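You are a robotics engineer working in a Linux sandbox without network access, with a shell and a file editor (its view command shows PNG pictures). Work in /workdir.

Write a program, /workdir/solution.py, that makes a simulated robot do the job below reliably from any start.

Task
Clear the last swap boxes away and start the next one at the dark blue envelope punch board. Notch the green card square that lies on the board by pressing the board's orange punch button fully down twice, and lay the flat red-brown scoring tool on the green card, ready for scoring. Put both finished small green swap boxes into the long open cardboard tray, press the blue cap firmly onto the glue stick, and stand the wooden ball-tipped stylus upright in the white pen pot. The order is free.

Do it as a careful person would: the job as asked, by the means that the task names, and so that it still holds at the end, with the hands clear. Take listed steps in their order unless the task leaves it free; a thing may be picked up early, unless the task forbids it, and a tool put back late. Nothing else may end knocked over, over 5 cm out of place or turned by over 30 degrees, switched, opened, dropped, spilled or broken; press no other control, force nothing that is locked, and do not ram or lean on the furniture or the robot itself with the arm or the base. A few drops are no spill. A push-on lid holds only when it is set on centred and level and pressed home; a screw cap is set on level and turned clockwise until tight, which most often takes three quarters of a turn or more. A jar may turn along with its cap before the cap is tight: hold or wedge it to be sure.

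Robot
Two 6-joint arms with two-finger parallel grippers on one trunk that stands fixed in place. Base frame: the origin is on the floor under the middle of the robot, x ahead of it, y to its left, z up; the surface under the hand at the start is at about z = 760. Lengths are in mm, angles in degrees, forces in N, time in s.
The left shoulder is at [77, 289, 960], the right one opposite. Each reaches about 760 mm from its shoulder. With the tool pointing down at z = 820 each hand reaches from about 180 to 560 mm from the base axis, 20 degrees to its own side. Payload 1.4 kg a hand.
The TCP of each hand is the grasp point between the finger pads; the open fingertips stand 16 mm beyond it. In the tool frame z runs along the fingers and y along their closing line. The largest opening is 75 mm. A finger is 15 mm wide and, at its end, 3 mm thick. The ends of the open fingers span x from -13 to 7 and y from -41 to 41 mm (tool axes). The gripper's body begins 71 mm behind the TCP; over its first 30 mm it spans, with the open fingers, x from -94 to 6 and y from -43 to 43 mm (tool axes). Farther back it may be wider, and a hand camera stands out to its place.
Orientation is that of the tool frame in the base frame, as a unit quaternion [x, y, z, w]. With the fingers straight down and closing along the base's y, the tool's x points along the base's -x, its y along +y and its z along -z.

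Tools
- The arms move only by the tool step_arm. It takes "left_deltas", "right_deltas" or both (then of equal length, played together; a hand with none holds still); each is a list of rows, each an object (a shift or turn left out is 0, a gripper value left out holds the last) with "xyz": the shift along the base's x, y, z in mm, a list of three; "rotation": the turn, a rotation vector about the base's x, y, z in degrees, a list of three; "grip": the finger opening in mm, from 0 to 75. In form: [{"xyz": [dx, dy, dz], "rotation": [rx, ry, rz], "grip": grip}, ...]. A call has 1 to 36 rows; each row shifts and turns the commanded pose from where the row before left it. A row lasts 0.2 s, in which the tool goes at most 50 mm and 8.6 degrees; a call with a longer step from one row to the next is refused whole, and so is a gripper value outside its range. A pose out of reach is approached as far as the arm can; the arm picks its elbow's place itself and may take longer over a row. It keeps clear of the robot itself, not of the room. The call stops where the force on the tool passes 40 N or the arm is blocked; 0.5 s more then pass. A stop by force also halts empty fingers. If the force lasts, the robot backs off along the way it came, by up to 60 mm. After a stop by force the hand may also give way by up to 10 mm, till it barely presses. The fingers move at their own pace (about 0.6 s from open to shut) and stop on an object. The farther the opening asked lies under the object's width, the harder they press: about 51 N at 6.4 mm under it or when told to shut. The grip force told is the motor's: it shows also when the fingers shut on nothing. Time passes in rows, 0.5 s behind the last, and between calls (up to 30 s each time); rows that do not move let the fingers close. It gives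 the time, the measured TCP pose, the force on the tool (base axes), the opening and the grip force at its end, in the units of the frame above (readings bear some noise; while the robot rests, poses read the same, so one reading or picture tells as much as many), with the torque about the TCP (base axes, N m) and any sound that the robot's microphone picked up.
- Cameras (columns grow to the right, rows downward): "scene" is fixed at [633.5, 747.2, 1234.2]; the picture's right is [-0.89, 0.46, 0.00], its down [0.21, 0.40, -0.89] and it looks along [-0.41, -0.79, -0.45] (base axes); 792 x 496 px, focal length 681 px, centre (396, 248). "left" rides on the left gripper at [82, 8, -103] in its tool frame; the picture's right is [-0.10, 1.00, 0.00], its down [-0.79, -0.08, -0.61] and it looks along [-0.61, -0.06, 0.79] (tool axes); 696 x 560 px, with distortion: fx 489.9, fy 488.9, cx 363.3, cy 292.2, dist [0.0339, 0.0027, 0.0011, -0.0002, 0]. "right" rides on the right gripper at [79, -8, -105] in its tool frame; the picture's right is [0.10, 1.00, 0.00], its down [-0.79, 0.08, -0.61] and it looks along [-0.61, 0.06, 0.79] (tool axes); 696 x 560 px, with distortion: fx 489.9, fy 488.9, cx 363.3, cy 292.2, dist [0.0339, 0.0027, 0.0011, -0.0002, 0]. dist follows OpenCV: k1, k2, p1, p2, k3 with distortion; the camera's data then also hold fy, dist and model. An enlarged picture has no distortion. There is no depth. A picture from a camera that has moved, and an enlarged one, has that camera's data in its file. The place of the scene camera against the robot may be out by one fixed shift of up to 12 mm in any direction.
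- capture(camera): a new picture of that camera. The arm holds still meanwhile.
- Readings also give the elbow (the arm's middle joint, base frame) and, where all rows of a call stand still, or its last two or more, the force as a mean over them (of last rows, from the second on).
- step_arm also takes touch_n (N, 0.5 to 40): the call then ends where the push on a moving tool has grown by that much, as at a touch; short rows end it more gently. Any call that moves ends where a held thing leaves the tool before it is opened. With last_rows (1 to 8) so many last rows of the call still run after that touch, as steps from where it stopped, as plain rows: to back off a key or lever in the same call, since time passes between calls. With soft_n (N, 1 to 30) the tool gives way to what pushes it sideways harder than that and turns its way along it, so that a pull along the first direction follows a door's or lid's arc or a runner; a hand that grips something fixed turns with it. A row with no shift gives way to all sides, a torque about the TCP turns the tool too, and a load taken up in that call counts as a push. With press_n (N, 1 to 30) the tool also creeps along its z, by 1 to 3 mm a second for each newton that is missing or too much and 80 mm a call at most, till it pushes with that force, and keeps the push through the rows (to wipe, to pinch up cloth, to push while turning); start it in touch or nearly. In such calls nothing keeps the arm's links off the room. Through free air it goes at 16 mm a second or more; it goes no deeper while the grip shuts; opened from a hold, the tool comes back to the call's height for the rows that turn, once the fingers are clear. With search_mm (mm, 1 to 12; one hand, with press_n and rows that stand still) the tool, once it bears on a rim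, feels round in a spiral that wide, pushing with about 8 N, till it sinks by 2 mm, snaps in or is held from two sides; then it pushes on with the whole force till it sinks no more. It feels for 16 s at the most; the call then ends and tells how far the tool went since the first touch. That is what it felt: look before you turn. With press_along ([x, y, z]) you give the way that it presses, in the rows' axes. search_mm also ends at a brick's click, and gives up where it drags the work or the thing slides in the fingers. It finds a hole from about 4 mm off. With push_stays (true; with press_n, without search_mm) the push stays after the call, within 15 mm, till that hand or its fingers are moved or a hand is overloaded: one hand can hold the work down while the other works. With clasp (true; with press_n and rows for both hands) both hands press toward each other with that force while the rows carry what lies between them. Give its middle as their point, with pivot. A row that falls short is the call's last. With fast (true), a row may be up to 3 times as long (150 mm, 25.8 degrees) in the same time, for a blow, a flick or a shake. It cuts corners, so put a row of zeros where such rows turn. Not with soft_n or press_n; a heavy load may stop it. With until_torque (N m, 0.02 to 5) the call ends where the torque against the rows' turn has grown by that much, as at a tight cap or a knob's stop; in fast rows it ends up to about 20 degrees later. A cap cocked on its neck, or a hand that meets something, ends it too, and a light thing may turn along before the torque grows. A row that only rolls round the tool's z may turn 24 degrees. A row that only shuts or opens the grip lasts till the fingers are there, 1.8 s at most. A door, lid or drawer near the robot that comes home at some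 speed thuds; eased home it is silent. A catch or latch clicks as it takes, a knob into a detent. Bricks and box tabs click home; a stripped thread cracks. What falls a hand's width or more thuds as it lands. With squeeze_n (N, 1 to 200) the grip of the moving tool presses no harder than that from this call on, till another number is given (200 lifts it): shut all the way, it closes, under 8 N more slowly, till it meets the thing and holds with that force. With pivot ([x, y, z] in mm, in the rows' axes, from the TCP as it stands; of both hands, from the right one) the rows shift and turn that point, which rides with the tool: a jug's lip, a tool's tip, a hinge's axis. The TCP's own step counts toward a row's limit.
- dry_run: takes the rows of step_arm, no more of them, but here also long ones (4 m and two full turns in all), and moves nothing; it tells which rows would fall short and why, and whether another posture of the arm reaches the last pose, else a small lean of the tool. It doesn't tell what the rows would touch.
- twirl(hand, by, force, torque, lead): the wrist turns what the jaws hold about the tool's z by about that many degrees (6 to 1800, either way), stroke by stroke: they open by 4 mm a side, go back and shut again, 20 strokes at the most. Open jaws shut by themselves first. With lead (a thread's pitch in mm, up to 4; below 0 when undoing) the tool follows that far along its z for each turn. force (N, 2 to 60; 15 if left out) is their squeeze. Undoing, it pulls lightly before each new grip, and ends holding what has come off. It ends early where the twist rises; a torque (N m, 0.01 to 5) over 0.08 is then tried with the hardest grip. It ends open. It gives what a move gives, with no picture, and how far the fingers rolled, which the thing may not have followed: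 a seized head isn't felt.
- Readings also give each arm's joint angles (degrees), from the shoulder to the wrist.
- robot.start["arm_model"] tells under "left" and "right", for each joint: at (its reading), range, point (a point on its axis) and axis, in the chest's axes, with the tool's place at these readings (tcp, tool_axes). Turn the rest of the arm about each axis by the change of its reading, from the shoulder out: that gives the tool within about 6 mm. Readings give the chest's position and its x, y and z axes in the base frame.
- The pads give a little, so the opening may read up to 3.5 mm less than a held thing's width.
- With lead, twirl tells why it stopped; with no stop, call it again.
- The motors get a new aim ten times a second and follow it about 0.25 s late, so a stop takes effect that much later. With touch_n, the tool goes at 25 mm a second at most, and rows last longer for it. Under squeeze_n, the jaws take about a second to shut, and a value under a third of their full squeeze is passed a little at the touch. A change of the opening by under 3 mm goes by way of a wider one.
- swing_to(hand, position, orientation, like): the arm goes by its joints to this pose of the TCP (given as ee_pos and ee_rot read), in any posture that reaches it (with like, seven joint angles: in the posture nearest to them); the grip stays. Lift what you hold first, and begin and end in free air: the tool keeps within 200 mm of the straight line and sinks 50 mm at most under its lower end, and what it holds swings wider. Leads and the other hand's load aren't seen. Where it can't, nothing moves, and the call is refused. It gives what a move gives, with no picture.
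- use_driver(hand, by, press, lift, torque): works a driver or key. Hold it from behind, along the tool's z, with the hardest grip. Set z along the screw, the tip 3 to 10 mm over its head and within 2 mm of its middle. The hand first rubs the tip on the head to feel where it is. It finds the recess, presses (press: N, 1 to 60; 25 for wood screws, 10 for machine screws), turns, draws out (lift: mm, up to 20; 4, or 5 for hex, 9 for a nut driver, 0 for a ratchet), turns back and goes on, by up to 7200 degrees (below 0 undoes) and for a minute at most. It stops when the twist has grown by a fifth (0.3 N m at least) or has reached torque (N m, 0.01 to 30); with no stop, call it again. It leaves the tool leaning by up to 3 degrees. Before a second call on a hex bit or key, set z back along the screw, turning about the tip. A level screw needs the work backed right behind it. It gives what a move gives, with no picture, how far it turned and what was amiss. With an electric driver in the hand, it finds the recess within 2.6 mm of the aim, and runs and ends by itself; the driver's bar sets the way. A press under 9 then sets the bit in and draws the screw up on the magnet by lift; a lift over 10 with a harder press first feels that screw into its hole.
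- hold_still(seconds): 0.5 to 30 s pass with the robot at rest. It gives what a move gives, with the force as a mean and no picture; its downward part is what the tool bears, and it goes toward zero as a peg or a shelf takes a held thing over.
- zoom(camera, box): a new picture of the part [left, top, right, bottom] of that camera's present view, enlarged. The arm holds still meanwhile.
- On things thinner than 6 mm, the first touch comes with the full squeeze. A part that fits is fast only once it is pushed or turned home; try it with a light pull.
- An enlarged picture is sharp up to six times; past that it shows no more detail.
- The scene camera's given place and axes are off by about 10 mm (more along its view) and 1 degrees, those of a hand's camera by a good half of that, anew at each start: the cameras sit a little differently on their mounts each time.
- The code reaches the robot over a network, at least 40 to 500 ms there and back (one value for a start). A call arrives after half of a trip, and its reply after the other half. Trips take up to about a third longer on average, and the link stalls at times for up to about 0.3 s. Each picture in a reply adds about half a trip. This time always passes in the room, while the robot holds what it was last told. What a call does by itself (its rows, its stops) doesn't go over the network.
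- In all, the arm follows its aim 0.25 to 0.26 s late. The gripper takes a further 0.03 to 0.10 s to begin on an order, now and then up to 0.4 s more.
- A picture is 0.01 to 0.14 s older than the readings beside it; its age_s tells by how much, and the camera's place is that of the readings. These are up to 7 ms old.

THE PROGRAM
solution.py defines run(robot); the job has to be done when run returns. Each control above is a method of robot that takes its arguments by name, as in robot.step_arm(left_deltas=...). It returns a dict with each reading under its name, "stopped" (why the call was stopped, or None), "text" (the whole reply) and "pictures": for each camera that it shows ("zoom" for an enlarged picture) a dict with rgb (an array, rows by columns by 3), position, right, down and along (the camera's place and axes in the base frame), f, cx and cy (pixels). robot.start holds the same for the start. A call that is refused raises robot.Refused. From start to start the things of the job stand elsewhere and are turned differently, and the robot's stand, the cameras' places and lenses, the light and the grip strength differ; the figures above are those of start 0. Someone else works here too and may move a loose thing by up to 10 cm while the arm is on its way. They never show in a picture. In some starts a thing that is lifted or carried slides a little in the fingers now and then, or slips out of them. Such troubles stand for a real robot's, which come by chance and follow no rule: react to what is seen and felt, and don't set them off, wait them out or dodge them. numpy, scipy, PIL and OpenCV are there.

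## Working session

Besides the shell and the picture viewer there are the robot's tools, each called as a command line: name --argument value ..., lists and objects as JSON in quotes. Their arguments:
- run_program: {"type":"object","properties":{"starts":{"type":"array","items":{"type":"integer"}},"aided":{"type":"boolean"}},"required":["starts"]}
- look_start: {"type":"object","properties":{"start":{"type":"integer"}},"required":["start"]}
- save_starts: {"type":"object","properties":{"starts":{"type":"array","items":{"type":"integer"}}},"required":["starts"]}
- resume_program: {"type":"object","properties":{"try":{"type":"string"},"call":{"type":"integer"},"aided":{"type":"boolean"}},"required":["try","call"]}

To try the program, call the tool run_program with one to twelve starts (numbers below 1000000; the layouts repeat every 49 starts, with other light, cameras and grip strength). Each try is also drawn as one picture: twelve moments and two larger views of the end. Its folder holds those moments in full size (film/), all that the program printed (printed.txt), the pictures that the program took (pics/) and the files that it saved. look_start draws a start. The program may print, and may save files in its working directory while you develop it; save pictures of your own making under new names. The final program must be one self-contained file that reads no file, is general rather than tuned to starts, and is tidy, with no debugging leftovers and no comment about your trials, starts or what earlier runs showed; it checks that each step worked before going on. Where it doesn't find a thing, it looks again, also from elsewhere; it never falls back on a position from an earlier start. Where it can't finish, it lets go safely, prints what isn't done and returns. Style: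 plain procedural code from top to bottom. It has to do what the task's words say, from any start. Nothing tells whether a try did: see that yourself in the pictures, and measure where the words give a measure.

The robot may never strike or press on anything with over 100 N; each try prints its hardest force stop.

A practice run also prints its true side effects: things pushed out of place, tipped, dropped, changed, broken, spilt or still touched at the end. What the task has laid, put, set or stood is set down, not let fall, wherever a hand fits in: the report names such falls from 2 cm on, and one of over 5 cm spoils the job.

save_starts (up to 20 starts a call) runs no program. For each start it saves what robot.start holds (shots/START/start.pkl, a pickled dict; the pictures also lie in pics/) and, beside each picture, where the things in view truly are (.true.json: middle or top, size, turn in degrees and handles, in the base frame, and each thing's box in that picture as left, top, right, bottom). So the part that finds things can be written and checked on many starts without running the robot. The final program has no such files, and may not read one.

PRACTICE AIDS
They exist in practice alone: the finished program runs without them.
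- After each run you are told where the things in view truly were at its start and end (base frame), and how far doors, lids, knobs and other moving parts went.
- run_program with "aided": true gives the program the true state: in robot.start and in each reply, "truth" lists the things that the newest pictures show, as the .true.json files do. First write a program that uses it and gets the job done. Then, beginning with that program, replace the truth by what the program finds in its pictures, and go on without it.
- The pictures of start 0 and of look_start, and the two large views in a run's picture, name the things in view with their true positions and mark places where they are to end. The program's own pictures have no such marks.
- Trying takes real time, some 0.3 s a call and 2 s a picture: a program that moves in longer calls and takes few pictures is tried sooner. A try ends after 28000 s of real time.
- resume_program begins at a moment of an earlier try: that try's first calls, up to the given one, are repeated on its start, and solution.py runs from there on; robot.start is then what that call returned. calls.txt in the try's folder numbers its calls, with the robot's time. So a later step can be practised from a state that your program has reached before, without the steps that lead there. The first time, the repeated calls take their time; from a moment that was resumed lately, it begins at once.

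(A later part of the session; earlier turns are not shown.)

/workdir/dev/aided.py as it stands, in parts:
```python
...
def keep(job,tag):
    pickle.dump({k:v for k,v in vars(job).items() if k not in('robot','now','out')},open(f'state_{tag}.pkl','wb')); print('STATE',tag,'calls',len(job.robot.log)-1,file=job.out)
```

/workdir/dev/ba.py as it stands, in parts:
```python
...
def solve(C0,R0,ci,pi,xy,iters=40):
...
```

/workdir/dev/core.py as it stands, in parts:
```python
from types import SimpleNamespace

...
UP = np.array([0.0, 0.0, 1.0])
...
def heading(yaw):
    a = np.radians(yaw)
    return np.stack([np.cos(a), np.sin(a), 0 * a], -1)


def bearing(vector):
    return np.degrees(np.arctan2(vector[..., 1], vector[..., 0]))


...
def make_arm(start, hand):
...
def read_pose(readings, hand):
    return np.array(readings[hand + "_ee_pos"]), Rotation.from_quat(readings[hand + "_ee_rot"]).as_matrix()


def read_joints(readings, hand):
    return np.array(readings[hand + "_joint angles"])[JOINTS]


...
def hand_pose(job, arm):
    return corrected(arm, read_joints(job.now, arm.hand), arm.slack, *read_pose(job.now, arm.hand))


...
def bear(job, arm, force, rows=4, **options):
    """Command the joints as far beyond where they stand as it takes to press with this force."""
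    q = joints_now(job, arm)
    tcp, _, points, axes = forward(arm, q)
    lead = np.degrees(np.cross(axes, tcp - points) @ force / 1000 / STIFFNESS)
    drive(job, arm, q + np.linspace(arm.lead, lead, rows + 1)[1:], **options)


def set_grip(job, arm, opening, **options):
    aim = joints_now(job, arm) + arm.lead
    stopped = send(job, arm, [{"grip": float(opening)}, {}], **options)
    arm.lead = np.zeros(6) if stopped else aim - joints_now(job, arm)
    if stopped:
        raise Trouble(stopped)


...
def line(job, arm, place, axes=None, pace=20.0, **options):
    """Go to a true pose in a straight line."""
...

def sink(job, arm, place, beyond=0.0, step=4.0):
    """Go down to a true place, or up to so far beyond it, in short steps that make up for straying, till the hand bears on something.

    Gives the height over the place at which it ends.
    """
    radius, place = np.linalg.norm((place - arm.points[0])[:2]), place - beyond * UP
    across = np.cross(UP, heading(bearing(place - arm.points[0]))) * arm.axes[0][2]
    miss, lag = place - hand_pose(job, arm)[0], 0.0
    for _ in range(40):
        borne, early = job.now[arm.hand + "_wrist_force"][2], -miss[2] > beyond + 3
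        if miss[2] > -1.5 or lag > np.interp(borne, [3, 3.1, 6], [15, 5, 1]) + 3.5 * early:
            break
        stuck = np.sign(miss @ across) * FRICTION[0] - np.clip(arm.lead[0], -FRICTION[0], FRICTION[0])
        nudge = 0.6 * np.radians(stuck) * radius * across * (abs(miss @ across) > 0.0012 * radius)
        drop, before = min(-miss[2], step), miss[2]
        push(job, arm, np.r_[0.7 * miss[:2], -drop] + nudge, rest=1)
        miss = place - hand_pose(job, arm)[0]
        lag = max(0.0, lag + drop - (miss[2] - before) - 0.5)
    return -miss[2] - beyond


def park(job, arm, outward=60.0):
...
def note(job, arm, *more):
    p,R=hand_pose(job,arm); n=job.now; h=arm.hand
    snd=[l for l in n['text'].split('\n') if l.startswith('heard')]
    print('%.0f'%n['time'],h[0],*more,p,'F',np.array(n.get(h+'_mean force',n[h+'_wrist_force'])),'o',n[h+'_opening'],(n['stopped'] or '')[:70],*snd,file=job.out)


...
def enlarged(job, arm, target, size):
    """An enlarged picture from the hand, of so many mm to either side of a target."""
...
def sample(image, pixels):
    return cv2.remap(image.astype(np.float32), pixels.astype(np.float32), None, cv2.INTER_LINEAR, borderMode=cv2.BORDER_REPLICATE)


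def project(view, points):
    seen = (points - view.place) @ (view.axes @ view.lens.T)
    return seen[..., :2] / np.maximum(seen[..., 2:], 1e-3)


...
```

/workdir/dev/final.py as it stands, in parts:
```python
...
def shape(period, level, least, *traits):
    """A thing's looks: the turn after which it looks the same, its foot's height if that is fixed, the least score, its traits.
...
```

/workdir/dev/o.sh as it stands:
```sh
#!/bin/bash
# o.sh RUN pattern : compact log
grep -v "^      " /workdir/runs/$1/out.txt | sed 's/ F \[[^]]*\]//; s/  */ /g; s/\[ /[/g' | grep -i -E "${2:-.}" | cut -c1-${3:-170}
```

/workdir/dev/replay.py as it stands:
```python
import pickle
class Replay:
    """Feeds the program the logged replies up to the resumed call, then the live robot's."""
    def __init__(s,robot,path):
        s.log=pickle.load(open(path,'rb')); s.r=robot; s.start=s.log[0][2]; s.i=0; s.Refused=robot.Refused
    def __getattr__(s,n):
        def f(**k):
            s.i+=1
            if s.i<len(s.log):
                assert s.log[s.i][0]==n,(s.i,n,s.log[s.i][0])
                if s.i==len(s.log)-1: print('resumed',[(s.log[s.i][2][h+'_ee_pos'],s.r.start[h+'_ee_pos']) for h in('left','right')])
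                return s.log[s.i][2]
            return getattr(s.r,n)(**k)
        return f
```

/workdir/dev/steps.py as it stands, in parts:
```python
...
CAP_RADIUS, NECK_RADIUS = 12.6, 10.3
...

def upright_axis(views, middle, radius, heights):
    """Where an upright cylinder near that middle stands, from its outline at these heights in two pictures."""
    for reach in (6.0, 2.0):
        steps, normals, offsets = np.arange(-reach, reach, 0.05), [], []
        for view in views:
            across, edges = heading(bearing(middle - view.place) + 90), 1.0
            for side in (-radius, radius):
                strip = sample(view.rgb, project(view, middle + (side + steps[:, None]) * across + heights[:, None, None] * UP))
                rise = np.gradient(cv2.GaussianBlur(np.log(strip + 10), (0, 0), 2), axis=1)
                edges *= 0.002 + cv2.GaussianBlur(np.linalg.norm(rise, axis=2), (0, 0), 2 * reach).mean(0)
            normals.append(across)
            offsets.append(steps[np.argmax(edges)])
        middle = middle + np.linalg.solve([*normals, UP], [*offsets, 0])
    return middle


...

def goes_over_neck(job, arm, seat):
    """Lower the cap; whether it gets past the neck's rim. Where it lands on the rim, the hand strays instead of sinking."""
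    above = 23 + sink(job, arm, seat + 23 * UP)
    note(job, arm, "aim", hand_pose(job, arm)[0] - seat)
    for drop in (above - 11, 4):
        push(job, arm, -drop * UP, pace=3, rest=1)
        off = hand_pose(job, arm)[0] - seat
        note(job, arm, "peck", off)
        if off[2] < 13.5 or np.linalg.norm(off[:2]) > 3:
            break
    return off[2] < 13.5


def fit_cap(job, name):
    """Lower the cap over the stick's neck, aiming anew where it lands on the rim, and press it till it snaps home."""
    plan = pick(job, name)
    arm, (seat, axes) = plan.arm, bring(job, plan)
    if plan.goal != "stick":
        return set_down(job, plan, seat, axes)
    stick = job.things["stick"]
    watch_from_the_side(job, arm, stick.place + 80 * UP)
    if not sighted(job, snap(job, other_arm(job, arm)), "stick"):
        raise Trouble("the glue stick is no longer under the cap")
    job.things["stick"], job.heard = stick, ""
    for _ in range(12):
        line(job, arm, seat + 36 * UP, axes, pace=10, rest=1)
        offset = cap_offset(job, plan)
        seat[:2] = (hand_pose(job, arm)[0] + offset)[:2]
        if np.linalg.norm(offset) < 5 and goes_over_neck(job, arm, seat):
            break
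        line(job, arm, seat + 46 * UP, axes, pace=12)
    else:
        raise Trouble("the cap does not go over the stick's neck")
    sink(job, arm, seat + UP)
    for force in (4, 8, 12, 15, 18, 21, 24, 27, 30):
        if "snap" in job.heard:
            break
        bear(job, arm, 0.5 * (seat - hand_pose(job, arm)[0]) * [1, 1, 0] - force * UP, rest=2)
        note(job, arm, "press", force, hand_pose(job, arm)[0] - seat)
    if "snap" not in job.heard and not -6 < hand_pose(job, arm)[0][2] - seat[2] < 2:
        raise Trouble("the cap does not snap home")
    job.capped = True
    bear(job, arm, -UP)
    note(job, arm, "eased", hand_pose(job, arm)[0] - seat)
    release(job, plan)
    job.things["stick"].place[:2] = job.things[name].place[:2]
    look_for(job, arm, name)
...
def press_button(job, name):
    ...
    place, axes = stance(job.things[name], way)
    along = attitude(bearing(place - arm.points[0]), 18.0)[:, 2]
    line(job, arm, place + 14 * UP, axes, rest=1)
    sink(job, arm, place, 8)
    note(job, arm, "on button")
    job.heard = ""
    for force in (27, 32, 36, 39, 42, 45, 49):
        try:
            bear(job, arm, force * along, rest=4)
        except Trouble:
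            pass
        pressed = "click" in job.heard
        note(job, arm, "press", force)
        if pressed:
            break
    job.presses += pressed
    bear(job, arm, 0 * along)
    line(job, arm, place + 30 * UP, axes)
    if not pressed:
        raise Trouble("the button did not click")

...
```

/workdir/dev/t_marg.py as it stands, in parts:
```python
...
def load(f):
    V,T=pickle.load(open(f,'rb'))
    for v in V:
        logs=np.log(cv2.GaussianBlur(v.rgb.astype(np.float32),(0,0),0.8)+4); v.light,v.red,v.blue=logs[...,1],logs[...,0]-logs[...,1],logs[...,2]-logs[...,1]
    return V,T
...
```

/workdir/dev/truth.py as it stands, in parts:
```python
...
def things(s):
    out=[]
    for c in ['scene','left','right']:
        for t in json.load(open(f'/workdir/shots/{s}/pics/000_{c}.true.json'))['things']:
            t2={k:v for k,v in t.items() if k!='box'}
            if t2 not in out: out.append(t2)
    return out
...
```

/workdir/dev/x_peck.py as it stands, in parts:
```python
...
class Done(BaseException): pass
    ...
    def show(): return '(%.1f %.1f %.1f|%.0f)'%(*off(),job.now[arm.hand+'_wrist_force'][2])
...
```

View /workdir/view/a.png

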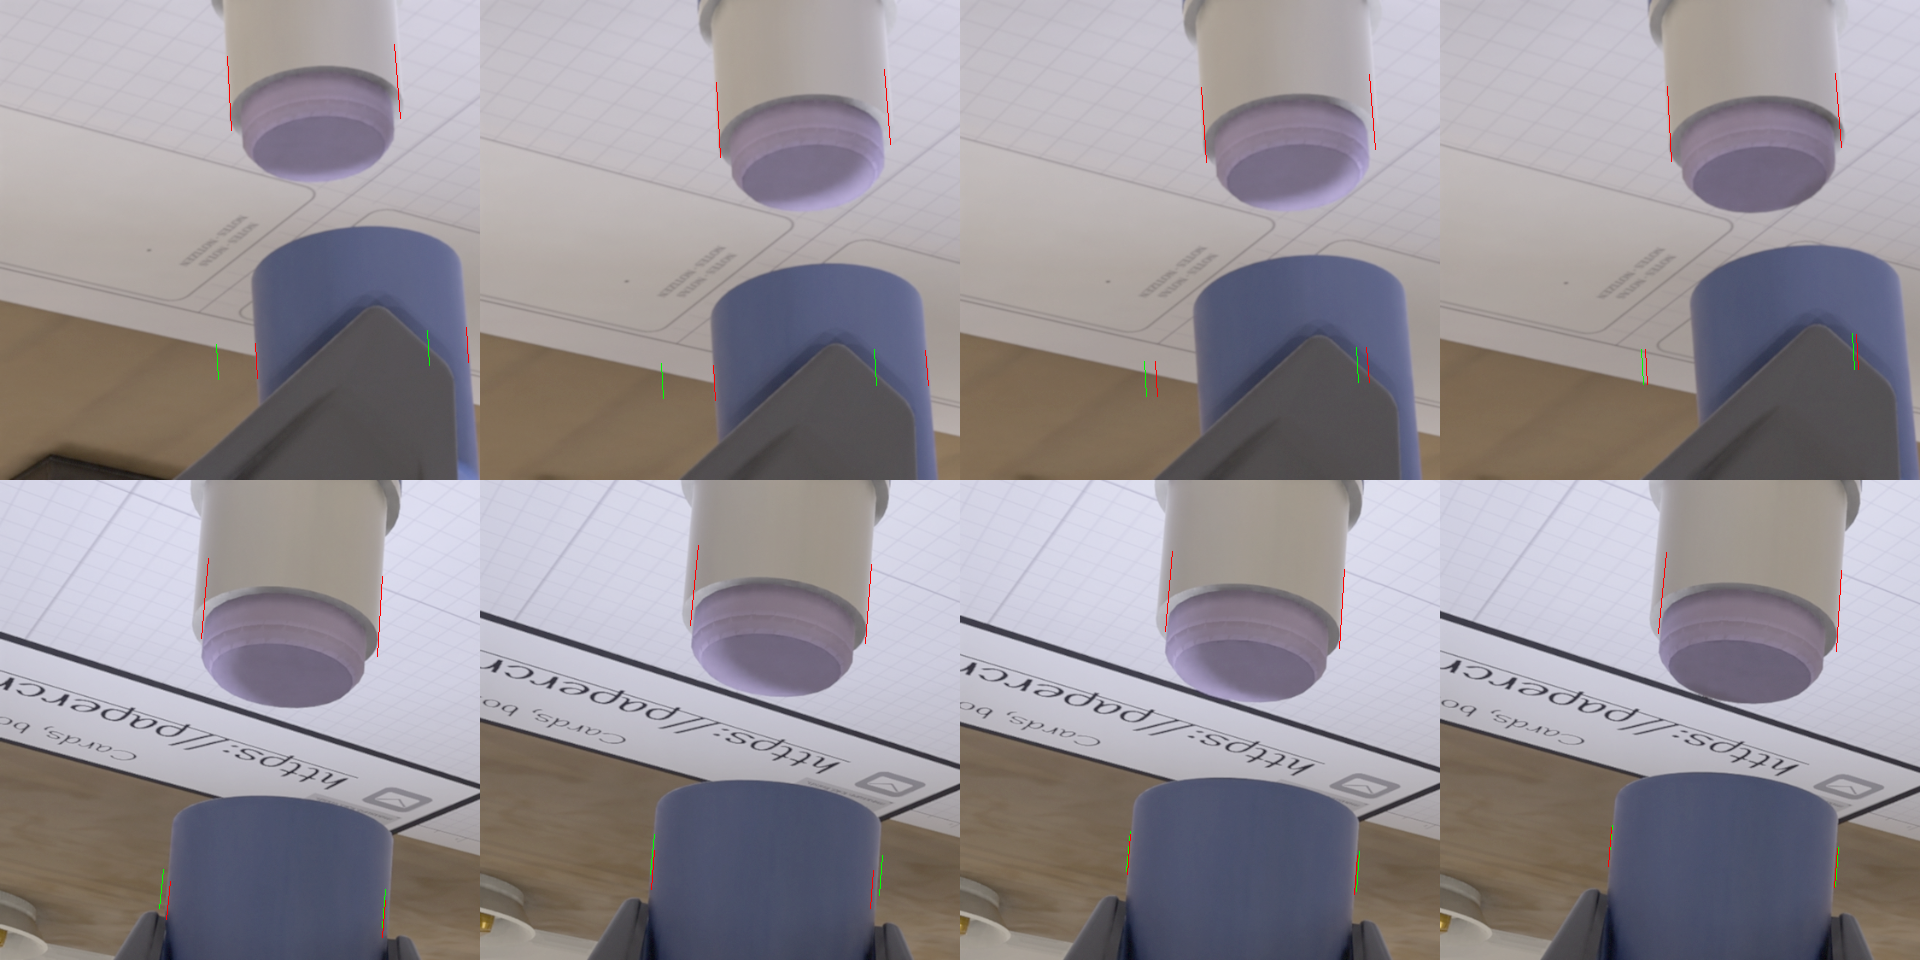

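```bash
cd /workdir/dev && python - <<'EOF'
s=open('steps.py').read()
old=s[s.index('def upright_axis'):s.index('def fit_cap')]
new='''FINE = 0.1


def slopes(view, image, middle, heights):
    """How an image changes from side to side on an upright plane through a middle: a row for each height."""
    sideways = np.arange(-220, 221)[:, None] * FINE * heading(bearing(middle - view.place) + 90)
    strip = sample(image, project(view, middle + sideways + heights[:, None, None] * UP))
    return np.gradient(cv2.GaussianBlur(strip, (0, 0), 1.5), axis=1)


def paired(left, right, radius):
    """For each row and each place of a cylinder's axis, how well both its edges show."""
    half, edges = round(radius / FINE), [cv2.GaussianBlur(side, (0, 0), 5) for side in (left, right)]
    return np.pad(edges[0][:, :-2 * half] * edges[1][:, 2 * half:], ((0, 0), (half, half)))


def between_edges(left, right, radius):
    """How far beside the strip's middle a cylinder's axis lies; each edge is placed by itself."""
    axis, half = paired(left, right, radius).sum(0).argmax(), round(radius / FINE)
    near = [np.clip(axis + shift + np.arange(-9, 10), 0, left.shape[1] - 1) for shift in (-half, half)]
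    return FINE * (np.mean([cells[side.sum(0)[cells].argmax()] for side, cells in zip((left, right), near)]) - left.shape[1] // 2)


def beside_cap(view, middle):
    """By its blue outline just over the rim."""
    rise = slopes(view, view.blue, middle, np.arange(-13, 14, 0.2))
    fit = paired(rise.clip(0), -rise.clip(None, 0), CAP_RADIUS)
    shown = fit[:, fit.sum(0).argmax()]
    rise = rise[np.argmax(shown > 0.4 * shown.max()):][:22]
    return between_edges(rise.clip(0), -rise.clip(None, 0), CAP_RADIUS)


def beside_neck(view, middle):
    rise = np.linalg.norm(slopes(view, np.log(view.rgb + 10.0), middle, np.arange(63, 73, 0.2)), axis=2)
    return between_edges(rise, rise, NECK_RADIUS)


def upright_axis(views, middle, beside):
    """Where an upright thing near that middle stands, from how far beside it that shows in two pictures."""
    for _ in range(2):
        across = [heading(bearing(middle - view.place) + 90) for view in views]
        middle = middle + np.linalg.solve([*across, UP], [beside(view, middle) for view in views] + [0])
    return middle


def cap_offset(job, plan):
    """How far the stick's neck stands beside the held cap, from an enlarged picture of each hand."""
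    place, axes = hand_pose(job, plan.arm)
    cap, stick = place + axes @ plan.foot, job.things["stick"]
    views = [enlarged(job, arm, (cap + stick.place + 72 * UP) / 2, 30.0) for arm in job.arms.values()]
    cap = upright_axis(views, cap, beside_cap)
    stick.place = upright_axis(views, stick.place, beside_neck)
    note(job, plan.arm, "cap in hand", (cap - place) @ axes, plan.foot, "cap", cap, "stick", stick.place)
    return (stick.place - cap) * [1, 1, 0]


'''
open('steps_c9a.py','w').write(s)
s=s.replace(old,new)
s=s.replace('''        if np.linalg.norm(offset) < 5 and goes_over_neck(job, arm, seat):
            break
''','''        if np.linalg.norm(offset) < 5 and sink(job, arm, seat + 12 * UP, step=3.0) < 1.5:
            break
        note(job, arm, "peck", hand_pose(job, arm)[0] - seat)
''')
s=s.replace('''        bear(job, arm, 0.5 * (seat - hand_pose(job, arm)[0]) * [1, 1, 0] - force * UP, rest=2)
''','''        press(job, arm, 0.5 * (seat - hand_pose(job, arm)[0]) * [1, 1, 0] - force * UP, rest=2)
''')
s=s.replace('''        try:
            bear(job, arm, force * along, rest=4)
        except Trouble:
            pass
''','''        press(job, arm, force * along, rest=4)
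''')
open('steps.py','w').write(s)
s=open('core.py').read()
s=s.replace('''def set_grip(job''','''def press(job, arm, force, rest):
    """Bear on something that is meant to resist, so that a stop of the call is no trouble."""
    with suppress(Trouble):
        bear(job, arm, force, rest=rest)


def set_grip(job''').replace('from types import SimpleNamespace','from contextlib import suppress\nfrom types import SimpleNamespace')
open('core.py','w').write(s)
EOF
cat > t_axis.py <<'EOF'
import sys; sys.path.insert(0,'/workdir/dev')
from steps import *
import pickle
np.set_printoptions(precision=2,suppress=True,linewidth=200)
def full(v):
    logs=np.log(cv2.GaussianBlur(v.rgb.astype(np.float32),(0,0),0.8)+4); v.blue=logs[...,2]-logs[...,1]; return v
if __name__=='__main__':
  K=pickle.load(open('/workdir/runs/049_start15/keep.pkl','rb')); rad=heading(30.); M=np.array([rad,np.cross(UP,rad)])
  for t in range(14):
    (V,c0,c1),(_,s0,s1)=K[2*t],K[2*t+1]; V=[full(v) for v in V]
    c=upright_axis(V,c0,beside_cap); s=upright_axis(V,s0,beside_neck)
    print(t,'cap-prior',M@(c-c0),'old',M@(c1-c0),'stick',M@(s-K[1][2]),'old',M@(s1-K[1][2]),'new-old aim',M@(s-c-s1+c1))
EOF
python t_axis.py
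```

```text
0 cap-prior [4.67 0.6 ] old [4.63 0.55] stick [ 0.2 -0.6] old [0. 0.] new-old aim [ 0.16 -0.65]
1 cap-prior [5.71 0.02] old [ 5.73 -0.08] stick [0.17 0.8 ] old [0.11 1.15] new-old aim [ 0.08 -0.45]
2 cap-prior [5.75 0.13] old [ 5.72 -0.02] stick [0.49 0.41] old [0.41 0.85] new-old aim [ 0.05 -0.6 ]
3 cap-prior [ 5.83 -0.11] old [ 5.84 -0.21] stick [1.03 0.51] old [0.94 1.01] new-old aim [ 0.1 -0.6]
4 cap-prior [6.01 0.03] old [ 5.99 -0.17] stick [ 1.81 -0.18] old [1.71 0.37] new-old aim [ 0.08 -0.75]
5 cap-prior [ 5.88 -0.09] old [ 5.86 -0.29] stick [1.75 0.17] old [1.65 0.71] new-old aim [ 0.08 -0.75]
6 cap-prior [ 6.24 -0.13] old [ 6.22 -0.28] stick [1.95 0.17] old [1.8  0.72] new-old aim [ 0.12 -0.7 ]
7 cap-prior [6.37 0.01] old [ 1.32 -0.04] stick [ 2.05 -0.68] old [ 2.51 -0.13] new-old aim [-5.51 -0.59]
8 cap-prior [ 6.7 -0. ] old [ 0.97 -0.04] stick [ 2.79 -0.27] old [2.63 0.32] new-old aim [-5.57 -0.64]
9 cap-prior [6.55 0.31] old [1.83 0.27] stick [ 3.2  -0.27] old [3.04 0.33] new-old aim [-4.56 -0.64]
10 cap-prior [6.46 0.24] old [0.42 0.2 ] stick [ 3.49 -0.47] old [3.28 0.13] new-old aim [-5.83 -0.63]
11 cap-prior [ 6.9  -0.21] old [ 1.52 -0.28] stick [ 3.67 -0.37] old [3.51 0.23] new-old aim [-5.21 -0.67]
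12 cap-prior [6.34 0.03] old [ 0.46 -0.04] stick [3.62 0.18] old [3.46 0.78] new-old aim [-5.71 -0.67]
13 cap-prior [6.3  0.25] old [0.22 0.2 ] stick [3.68 0.73] old [3.51 1.38] new-old aim [-5.92 -0.7 ]
```

```bash
cd /workdir && cat > dev/x_peck.py <<'EOF'
import sys,traceback; sys.path.insert(0,'/workdir/dev')
import steps,core,numpy as np
from steps import *
from replay import Replay
np.set_printoptions(precision=1,suppress=True,linewidth=200)
real_offset=steps.cap_offset; real_push=core.push
class Done(BaseException): pass
def experiment(job,plan):
    arm=plan.arm; seat=sys._getframe(1).f_locals['seat']; axes=sys._getframe(1).f_locals['axes']
    rad=heading(bearing(seat-arm.points[0])); M=np.array([rad,np.cross(UP,rad),UP]); out=[]
    def off(): return M@(hand_pose(job,arm)[0]-seat)
    def spy(*a,**k):
        real_push(*a,**k)
        if off()[2]<21: out.append('(%.1f %.1f %.1f|%.0f)'%(*off(),job.now[arm.hand+'_wrist_force'][2]))
    core.push=spy
    for k in range(10):
        offset=real_offset(job,plan); seat[:2]=(hand_pose(job,arm)[0]+offset)[:2]; out.clear()
        left=sink(job,arm,seat+12*UP,step=3.0); print('OK' if left<1.5 else 'no %.1f'%(left+12),job.things['stick'].place[:2],*out)
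        line(job,arm,seat+46*UP,axes,pace=12); line(job,arm,seat+36*UP,axes,pace=10,rest=1)
    raise Done
steps.cap_offset=experiment
def run(robot):
    try: steps.run(Replay(robot,'/workdir/dev/sv15.log'))
    except Done: pass
    except Exception: traceback.print_exc(file=sys.stdout)
EOF
cp dev/x_peck.py solution.py
```

```text
(no output)
```

resume_program --try "047_start15" --call 167

```text
start 15: the program ran to its end; ended at 518 s after 162 calls; force stops 0; side effects: glue stick cap is still touched; picture: runs/050_start15/film.png
truly, at the start (base frame, mm): orange punch button middle [449.0, 50.0, 787.0], slid to -0.0 (shut 0.0, open 8.0); swap box middle [599.0, 215.0, 773.0], turned -90.0 degrees; cardboard tray top [397.0, 434.0, 764.0], turned 147.0 degrees; swap box middle [599.0, 125.0, 773.0], turned -90.0 degrees; glue stick middle [599.0, 15.0, 804.0], turned -90.0 degrees; scoring tool middle [360.0, -186.0, 763.0], turned 58.0 degrees; card square middle [385.0, 50.0, 768.0]; ball stylus middle [458.0, -300.0, 764.0], turned 13.0 degrees; pen pot top [490.0, -145.0, 764.0], turned -90.0 degrees; envelope punch board middle [391.0, 49.0, 771.0], turned -90.0 degrees; pen pot middle [490.0, -145.0, 809.0], turned -90.0 degrees; glue stick cap middle [600.0, -70.0, 778.0], turned -90.0 degrees; circle punch lever middle [597.0, -276.0, 802.0], turned to -0.0 degrees (shut 0.0, open 7.0); cardboard tray middle [397.0, 434.0, 774.0], turned 147.0 degrees; circle punch middle [603.0, -275.0, 775.0], turned -86.0 degrees; grid paper pad middle [699.0, 35.0, 762.0], turned -86.0 degrees
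truly, at the end (base frame, mm): orange punch button middle [450.0, 50.0, 787.0], slid to -0.0 (shut 0.0, open 8.0); swap box middle [438.0, 412.0, 773.0], turned -73.0 degrees; cardboard tray top [399.0, 435.0, 764.0], turned 147.0 degrees; swap box middle [360.0, 461.0, 773.0], turned -93.0 degrees; glue stick middle [603.0, 16.0, 804.0], turned -90.0 degrees; scoring tool middle [360.0, -186.0, 763.0], turned 58.0 degrees; card square middle [385.0, 50.0, 768.0]; ball stylus middle [458.0, -300.0, 764.0], turned 13.0 degrees; pen pot top [490.0, -145.0, 764.0], turned -90.0 degrees; glue stick cap middle [603.0, 16.0, 876.0], turned -50.0 degrees; grid paper pad middle [699.0, 35.0, 762.0], turned -86.0 degrees; pen pot middle [490.0, -145.0, 809.0], turned -90.0 degrees; envelope punch board middle [391.0, 49.0, 771.0], turned -90.0 degrees; web address sign middle [810.0, 50.0, 764.0]; circle punch lever middle [597.0, -276.0, 802.0], turned to -0.0 degrees (shut 0.0, open 7.0); circle punch middle [603.0, -275.0, 775.0], turned -86.0 degrees
truly, parts that move: orange punch button slides from 0 (shut) to 8 (open) mm: -0 at the start, -0 to -0 on the way, -0 at the end; circle punch lever turns from 0 (shut) to 7 (open) degrees: -0 at the start, -0 to -0 on the way, -0 at the end
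cal [386.3  52.4   0.1 104.6] 0.7253651708431321 [9, 9]
cal [386.4  52.4   0.1 104.6] 0.7246905155269815 [9, 9]
resumed [([502.8, 127.0, 966.3], [502.6, 127.0, 967.0]), ([599.5, 15.3, 886.8], [599.6, 14.6, 888.0])]
no 22.2 [603.7  15.6]
no 16.2 [603.2  16.8] (-0.0 0.0 19.6|0) (0.5 -0.1 18.2|1) (1.2 0.1 18.3|1) (2.7 0.0 17.0|2) (5.8 0.1 17.6|2) (3.2 -0.2 16.8|2) (1.4 -0.6 16.2|3)
OK [604.3  16.1] (0.8 -0.1 20.1|1) (-0.1 -0.1 16.4|2) (0.2 -0.3 14.1|1) (-0.6 -1.1 11.4|2)
no 16.8 [604.8  16.3] (-0.3 -0.4 19.7|2) (0.7 -0.3 18.5|2) (1.4 -0.1 16.7|2) (3.3 0.2 16.8|4)
no 16.3 [605.   16.6] (0.2 -0.1 18.3|1) (1.4 -0.1 16.8|3) (3.4 -0.0 17.2|2) (7.8 -0.6 18.1|2) (3.0 -1.2 16.6|3) (1.2 -1.0 16.3|4)
OK [605.9  16.4] (-0.8 -0.3 17.1|1) (0.6 -0.3 16.5|2) (2.3 -0.3 16.8|2) (5.0 0.1 16.7|3) (-1.7 0.2 2.4|-0)
OK [605.9  16.7] (-0.0 -0.3 17.8|2) (-0.7 -1.1 13.9|1) (-0.7 -0.5 11.3|1)
no 16.8 [606.2  15.6] (-1.4 -0.2 18.0|2) (-0.5 -0.5 18.8|2) (0.5 0.0 18.3|2) (1.6 0.1 16.8|2) (4.7 -0.3 17.4|2) (6.8 -0.2 17.6|3) (3.5 -0.0 16.8|2)
no 16.2 [606.3  17.9] (-0.3 0.3 17.1|2) (0.7 -0.0 16.7|2) (1.5 0.3 16.5|3) (5.1 1.1 17.3|2) (6.8 0.8 17.4|2) (3.0 0.2 16.2|4)
OK [607.4  17.3] (-0.2 0.2 19.7|2) (0.0 -0.3 16.0|2) (0.2 0.2 13.6|1) (0.9 0.0 11.9|2)
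```

```bash
cd /workdir/dev && python - <<'EOF'
def sub(f,old,new):
    s=open(f).read(); assert s.count(old)==1,(f,old,s.count(old)); open(f,'w').write(s.replace(old,new))
sub('core.py','def sink(job, arm, place, beyond=0.0, step=4.0):','def sink(job, arm, place, beyond=0.0, step=4.0, stray=np.inf):')
sub('core.py','''    Gives the height over the place at which it ends.
''','''    It also ends once it has strayed by more than a limit. Gives the height over the place at which it ends.
''')
sub('core.py','''        lag = max(0.0, lag + drop - (miss[2] - before) - 0.5)
''','''        lag = max(0.0, lag + drop - (miss[2] - before) - 0.5)
        if np.linalg.norm(miss[:2]) > stray:
            break
''')
sub('steps.py','''    for _ in range(12):
        line(job, arm, seat + 36 * UP, axes, pace=10, rest=1)
        offset = cap_offset(job, plan)
        seat[:2] = (hand_pose(job, arm)[0] + offset)[:2]
        if np.linalg.norm(offset) < 5 and sink(job, arm, seat + 12 * UP, step=3.0) < 1.5:
            break
''','''    for short in (0.5, 1.1, 0.5, 0.0) * 3:
        line(job, arm, seat + 36 * UP, axes, pace=10, rest=1)
        offset = cap_offset(job, plan)
        seat[:2] = (hand_pose(job, arm)[0] + offset - short * heading(bearing(seat - arm.points[0])))[:2]
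        if np.linalg.norm(offset) < 5 and goes_over_neck(job, arm, seat):
            break
''')
sub('steps.py','''def fit_cap(job''','''def goes_over_neck(job, arm, seat):
    """Lower the cap; whether it gets past the neck's rim. Where it lands on the rim, the hand strays outward instead."""
    sink(job, arm, seat + 24 * UP)
    return sink(job, arm, seat + 12 * UP, step=3.0, stray=3.0) < 1.5


def fit_cap(job''')
EOF
cd .. ; dev/o.sh 047_start6 "." 150 | awk '$1>=548 && $1<=1250' | grep -v "peck\|aim \[\|in hand" | head -22; grep -n "pot \[" runs/047_start6/out.txt | head -5; grep -n "survey" runs/047_start6/out.txt | head -5
```

```text
548 r at cap -1.329127974832204 [621.6 -69.5 850. ] o 41.2 
550 r shut cap [-6.2 0. 27.3 0. 42. 0. 0. 41.5 0. ] [622.4 -68.9 850.3] o 24.5 
554 r sighted stick NO [510.9 -117.4 974.4] o 24.5 
558 r sighted stick NO [560.9 -207. 952.9] o 24.5 
563 r sighted stick NO [483.9 -22.4 949.4] o 24.5 
605 l survey 
605 l TROUBLE fit_cap ['cap'] the hand has no room at the stick [361.1 388.6 990.8] o 74.9 
640 r down 0.21425176244360955 [-5.5 0. 26.3 0. 42. 0. 0. 41.5 0. ] [624.3 -67.9 850.5] o 24.5 
642 r eased [625. -68.7 852.4] o 24.5 
648 r sighted cap [694.5 -37.9 764. ] [63.5 30.5 -62.2] -0 0.53 [506.8 -121.7 1000.1] o 74.7 
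650 r sighted cap [676.5 -10.4 764. ] [-18. 27.5 0. ] -0 0.46 [576.1 -151.6 955.6] o 74.7 
654 r sighted cap NO [515.7 26.7 904.7] o 74.7 
697 l survey 
735 r sighted cap [631.5 -67. 824. ] [-2. -1. 0.] 0 0.69 [583.5 -58.4 911.6] o 41.8 
749 r at cap -0.7440132320216435 [624.8 -66.7 850.1] o 41.8 
751 r shut cap [-6.4 1.1 26.8 350. 48. 0. 0. 41.5 0. ] [624.1 -67.1 845.6] o 24.5 
756 r sighted stick NO [518.3 -116.1 977.2] o 24.5 
759 r sighted stick NO [562.2 -206.3 953.6] o 24.5 
764 r sighted stick NO [484.8 -20.7 950.7] o 24.5 
807 l survey 
807 l TROUBLE fit_cap ['cap'] the hand has no room at the stick [365. 386.8 991.3] o 74.9 
845 r down 0.07629769931565988 [-7.2 1.3 21.6 350. 48. 0. 0. 41.5 0. ] [623.8 -67.7 845.7] o 24.5 
6:      pot [ 490.5 -146.5  760. ] 0 0.35 
80:      pot [ 487.5 -150.   760. ] 0 0.37 
97:      pot [ 445.5 -126.   760. ] 0 0.45 
113:      pot [ 445.5 -125.5  760. ] 0 0.48 
130:      pot [ 445.5 -126.   760. ] 0 0.44 
2:131 l survey 
76:503 l survey 
93:605 l survey 
109:697 l survey 
126:807 l survey 
```

```bash
cd /workdir && cat > /tmp/x.py <<'EOF'
import sys; sys.path.insert(0,'/workdir/dev')
from steps import *
import pickle
np.set_printoptions(precision=0,suppress=True,linewidth=200)
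L=pickle.load(open('/workdir/runs/047_start6/log.pkl','rb')); arm=make_arm(L[0][2],'right'); n0=0
for i,(n,k,r) in enumerate(L):
    if n=='step_arm' and 'right_deltas' in k and (517<r['time']<570 or 'reach' in r['text']):
        p,R=read_pose(r,'right')
        if len(k['right_deltas'])>3 : print(i,round(r['time']),len(k['right_deltas']),read_joints(r,'right'),p,'cam',p+R@[88,0,-114],np.array(r['right_wrist_force']),[l[:150] for l in r['text'].split('\n') if 'reach' in l]); n0+=1
        if n0>16: break
EOF
(ulimit -v 3400000; timeout 300 python /tmp/x.py)
```

```text
288 535 25 [ 27.  45.  64.  31. 107.  22.] [590. -66. 914.] cam [448. -67. 939.] [-7. -5. -1.] []
290 537 6 [ 25.  55.  53.  32. 105.  20.] [625. -67. 883.] cam [483. -69. 908.] [-10.  -5.  -1.] []
301 552 5 [ 25.  56.  46.  39. 105.  20.] [622. -68. 901.] cam [480. -70. 929.] [-0. -0. -2.] []
302 554 7 [21. 32. 68. 52. 88. -0.] [ 513. -118.  974.] cam [ 391. -170. 1030.] [8. 5. 2.] []
304 558 10 [  3.  40.  62.  56.  55. -51.] [ 562. -208.  952.] cam [ 496. -332.  981.] [-9.  0. -3.] []
306 563 17 [ 40.  38.  64.  54. 122.  51.] [485. -21. 949.] cam [352.  22. 982.] [ 2.  2. -1.] []
308 567 15 [ -1.   3. 107.  81.  89.  -0.] [ 256. -300.  970.] cam [ 191. -303. 1098.] [3. 0. 0.] []
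597 1209 5 [-60.   6.  86.  87.  90.   2.] [ 189. -518. 1032.] cam [ 146. -440. 1145.] [-2.  2. -2.] ['right hand out of reach, approached as far as the arm can: row 4 (row 4: joint 4 at its end (1 is at the shoulder); short by 4.0 mm and 0.0 degrees)']
598 1210 5 [-60.   6.  86.  87.  90.   2.] [ 190. -519. 1034.] cam [ 146. -441. 1147.] [ 0. -0.  0.] ['right hand out of reach, approached as far as the arm can: row 1 (row 1: joint 4 at its end (1 is at the shoulder); short by 5.0 mm and 0.0 degrees)']
599 1211 5 [-60.   6.  86.  87.  90.   2.] [ 190. -520. 1034.] cam [ 146. -441. 1147.] [-1.  3. -3.] ['right hand out of reach, approached as far as the arm can: row 1 (row 1: joint 4 at its end (1 is at the shoulder); short by 4.0 mm and 0.0 degrees)']
```

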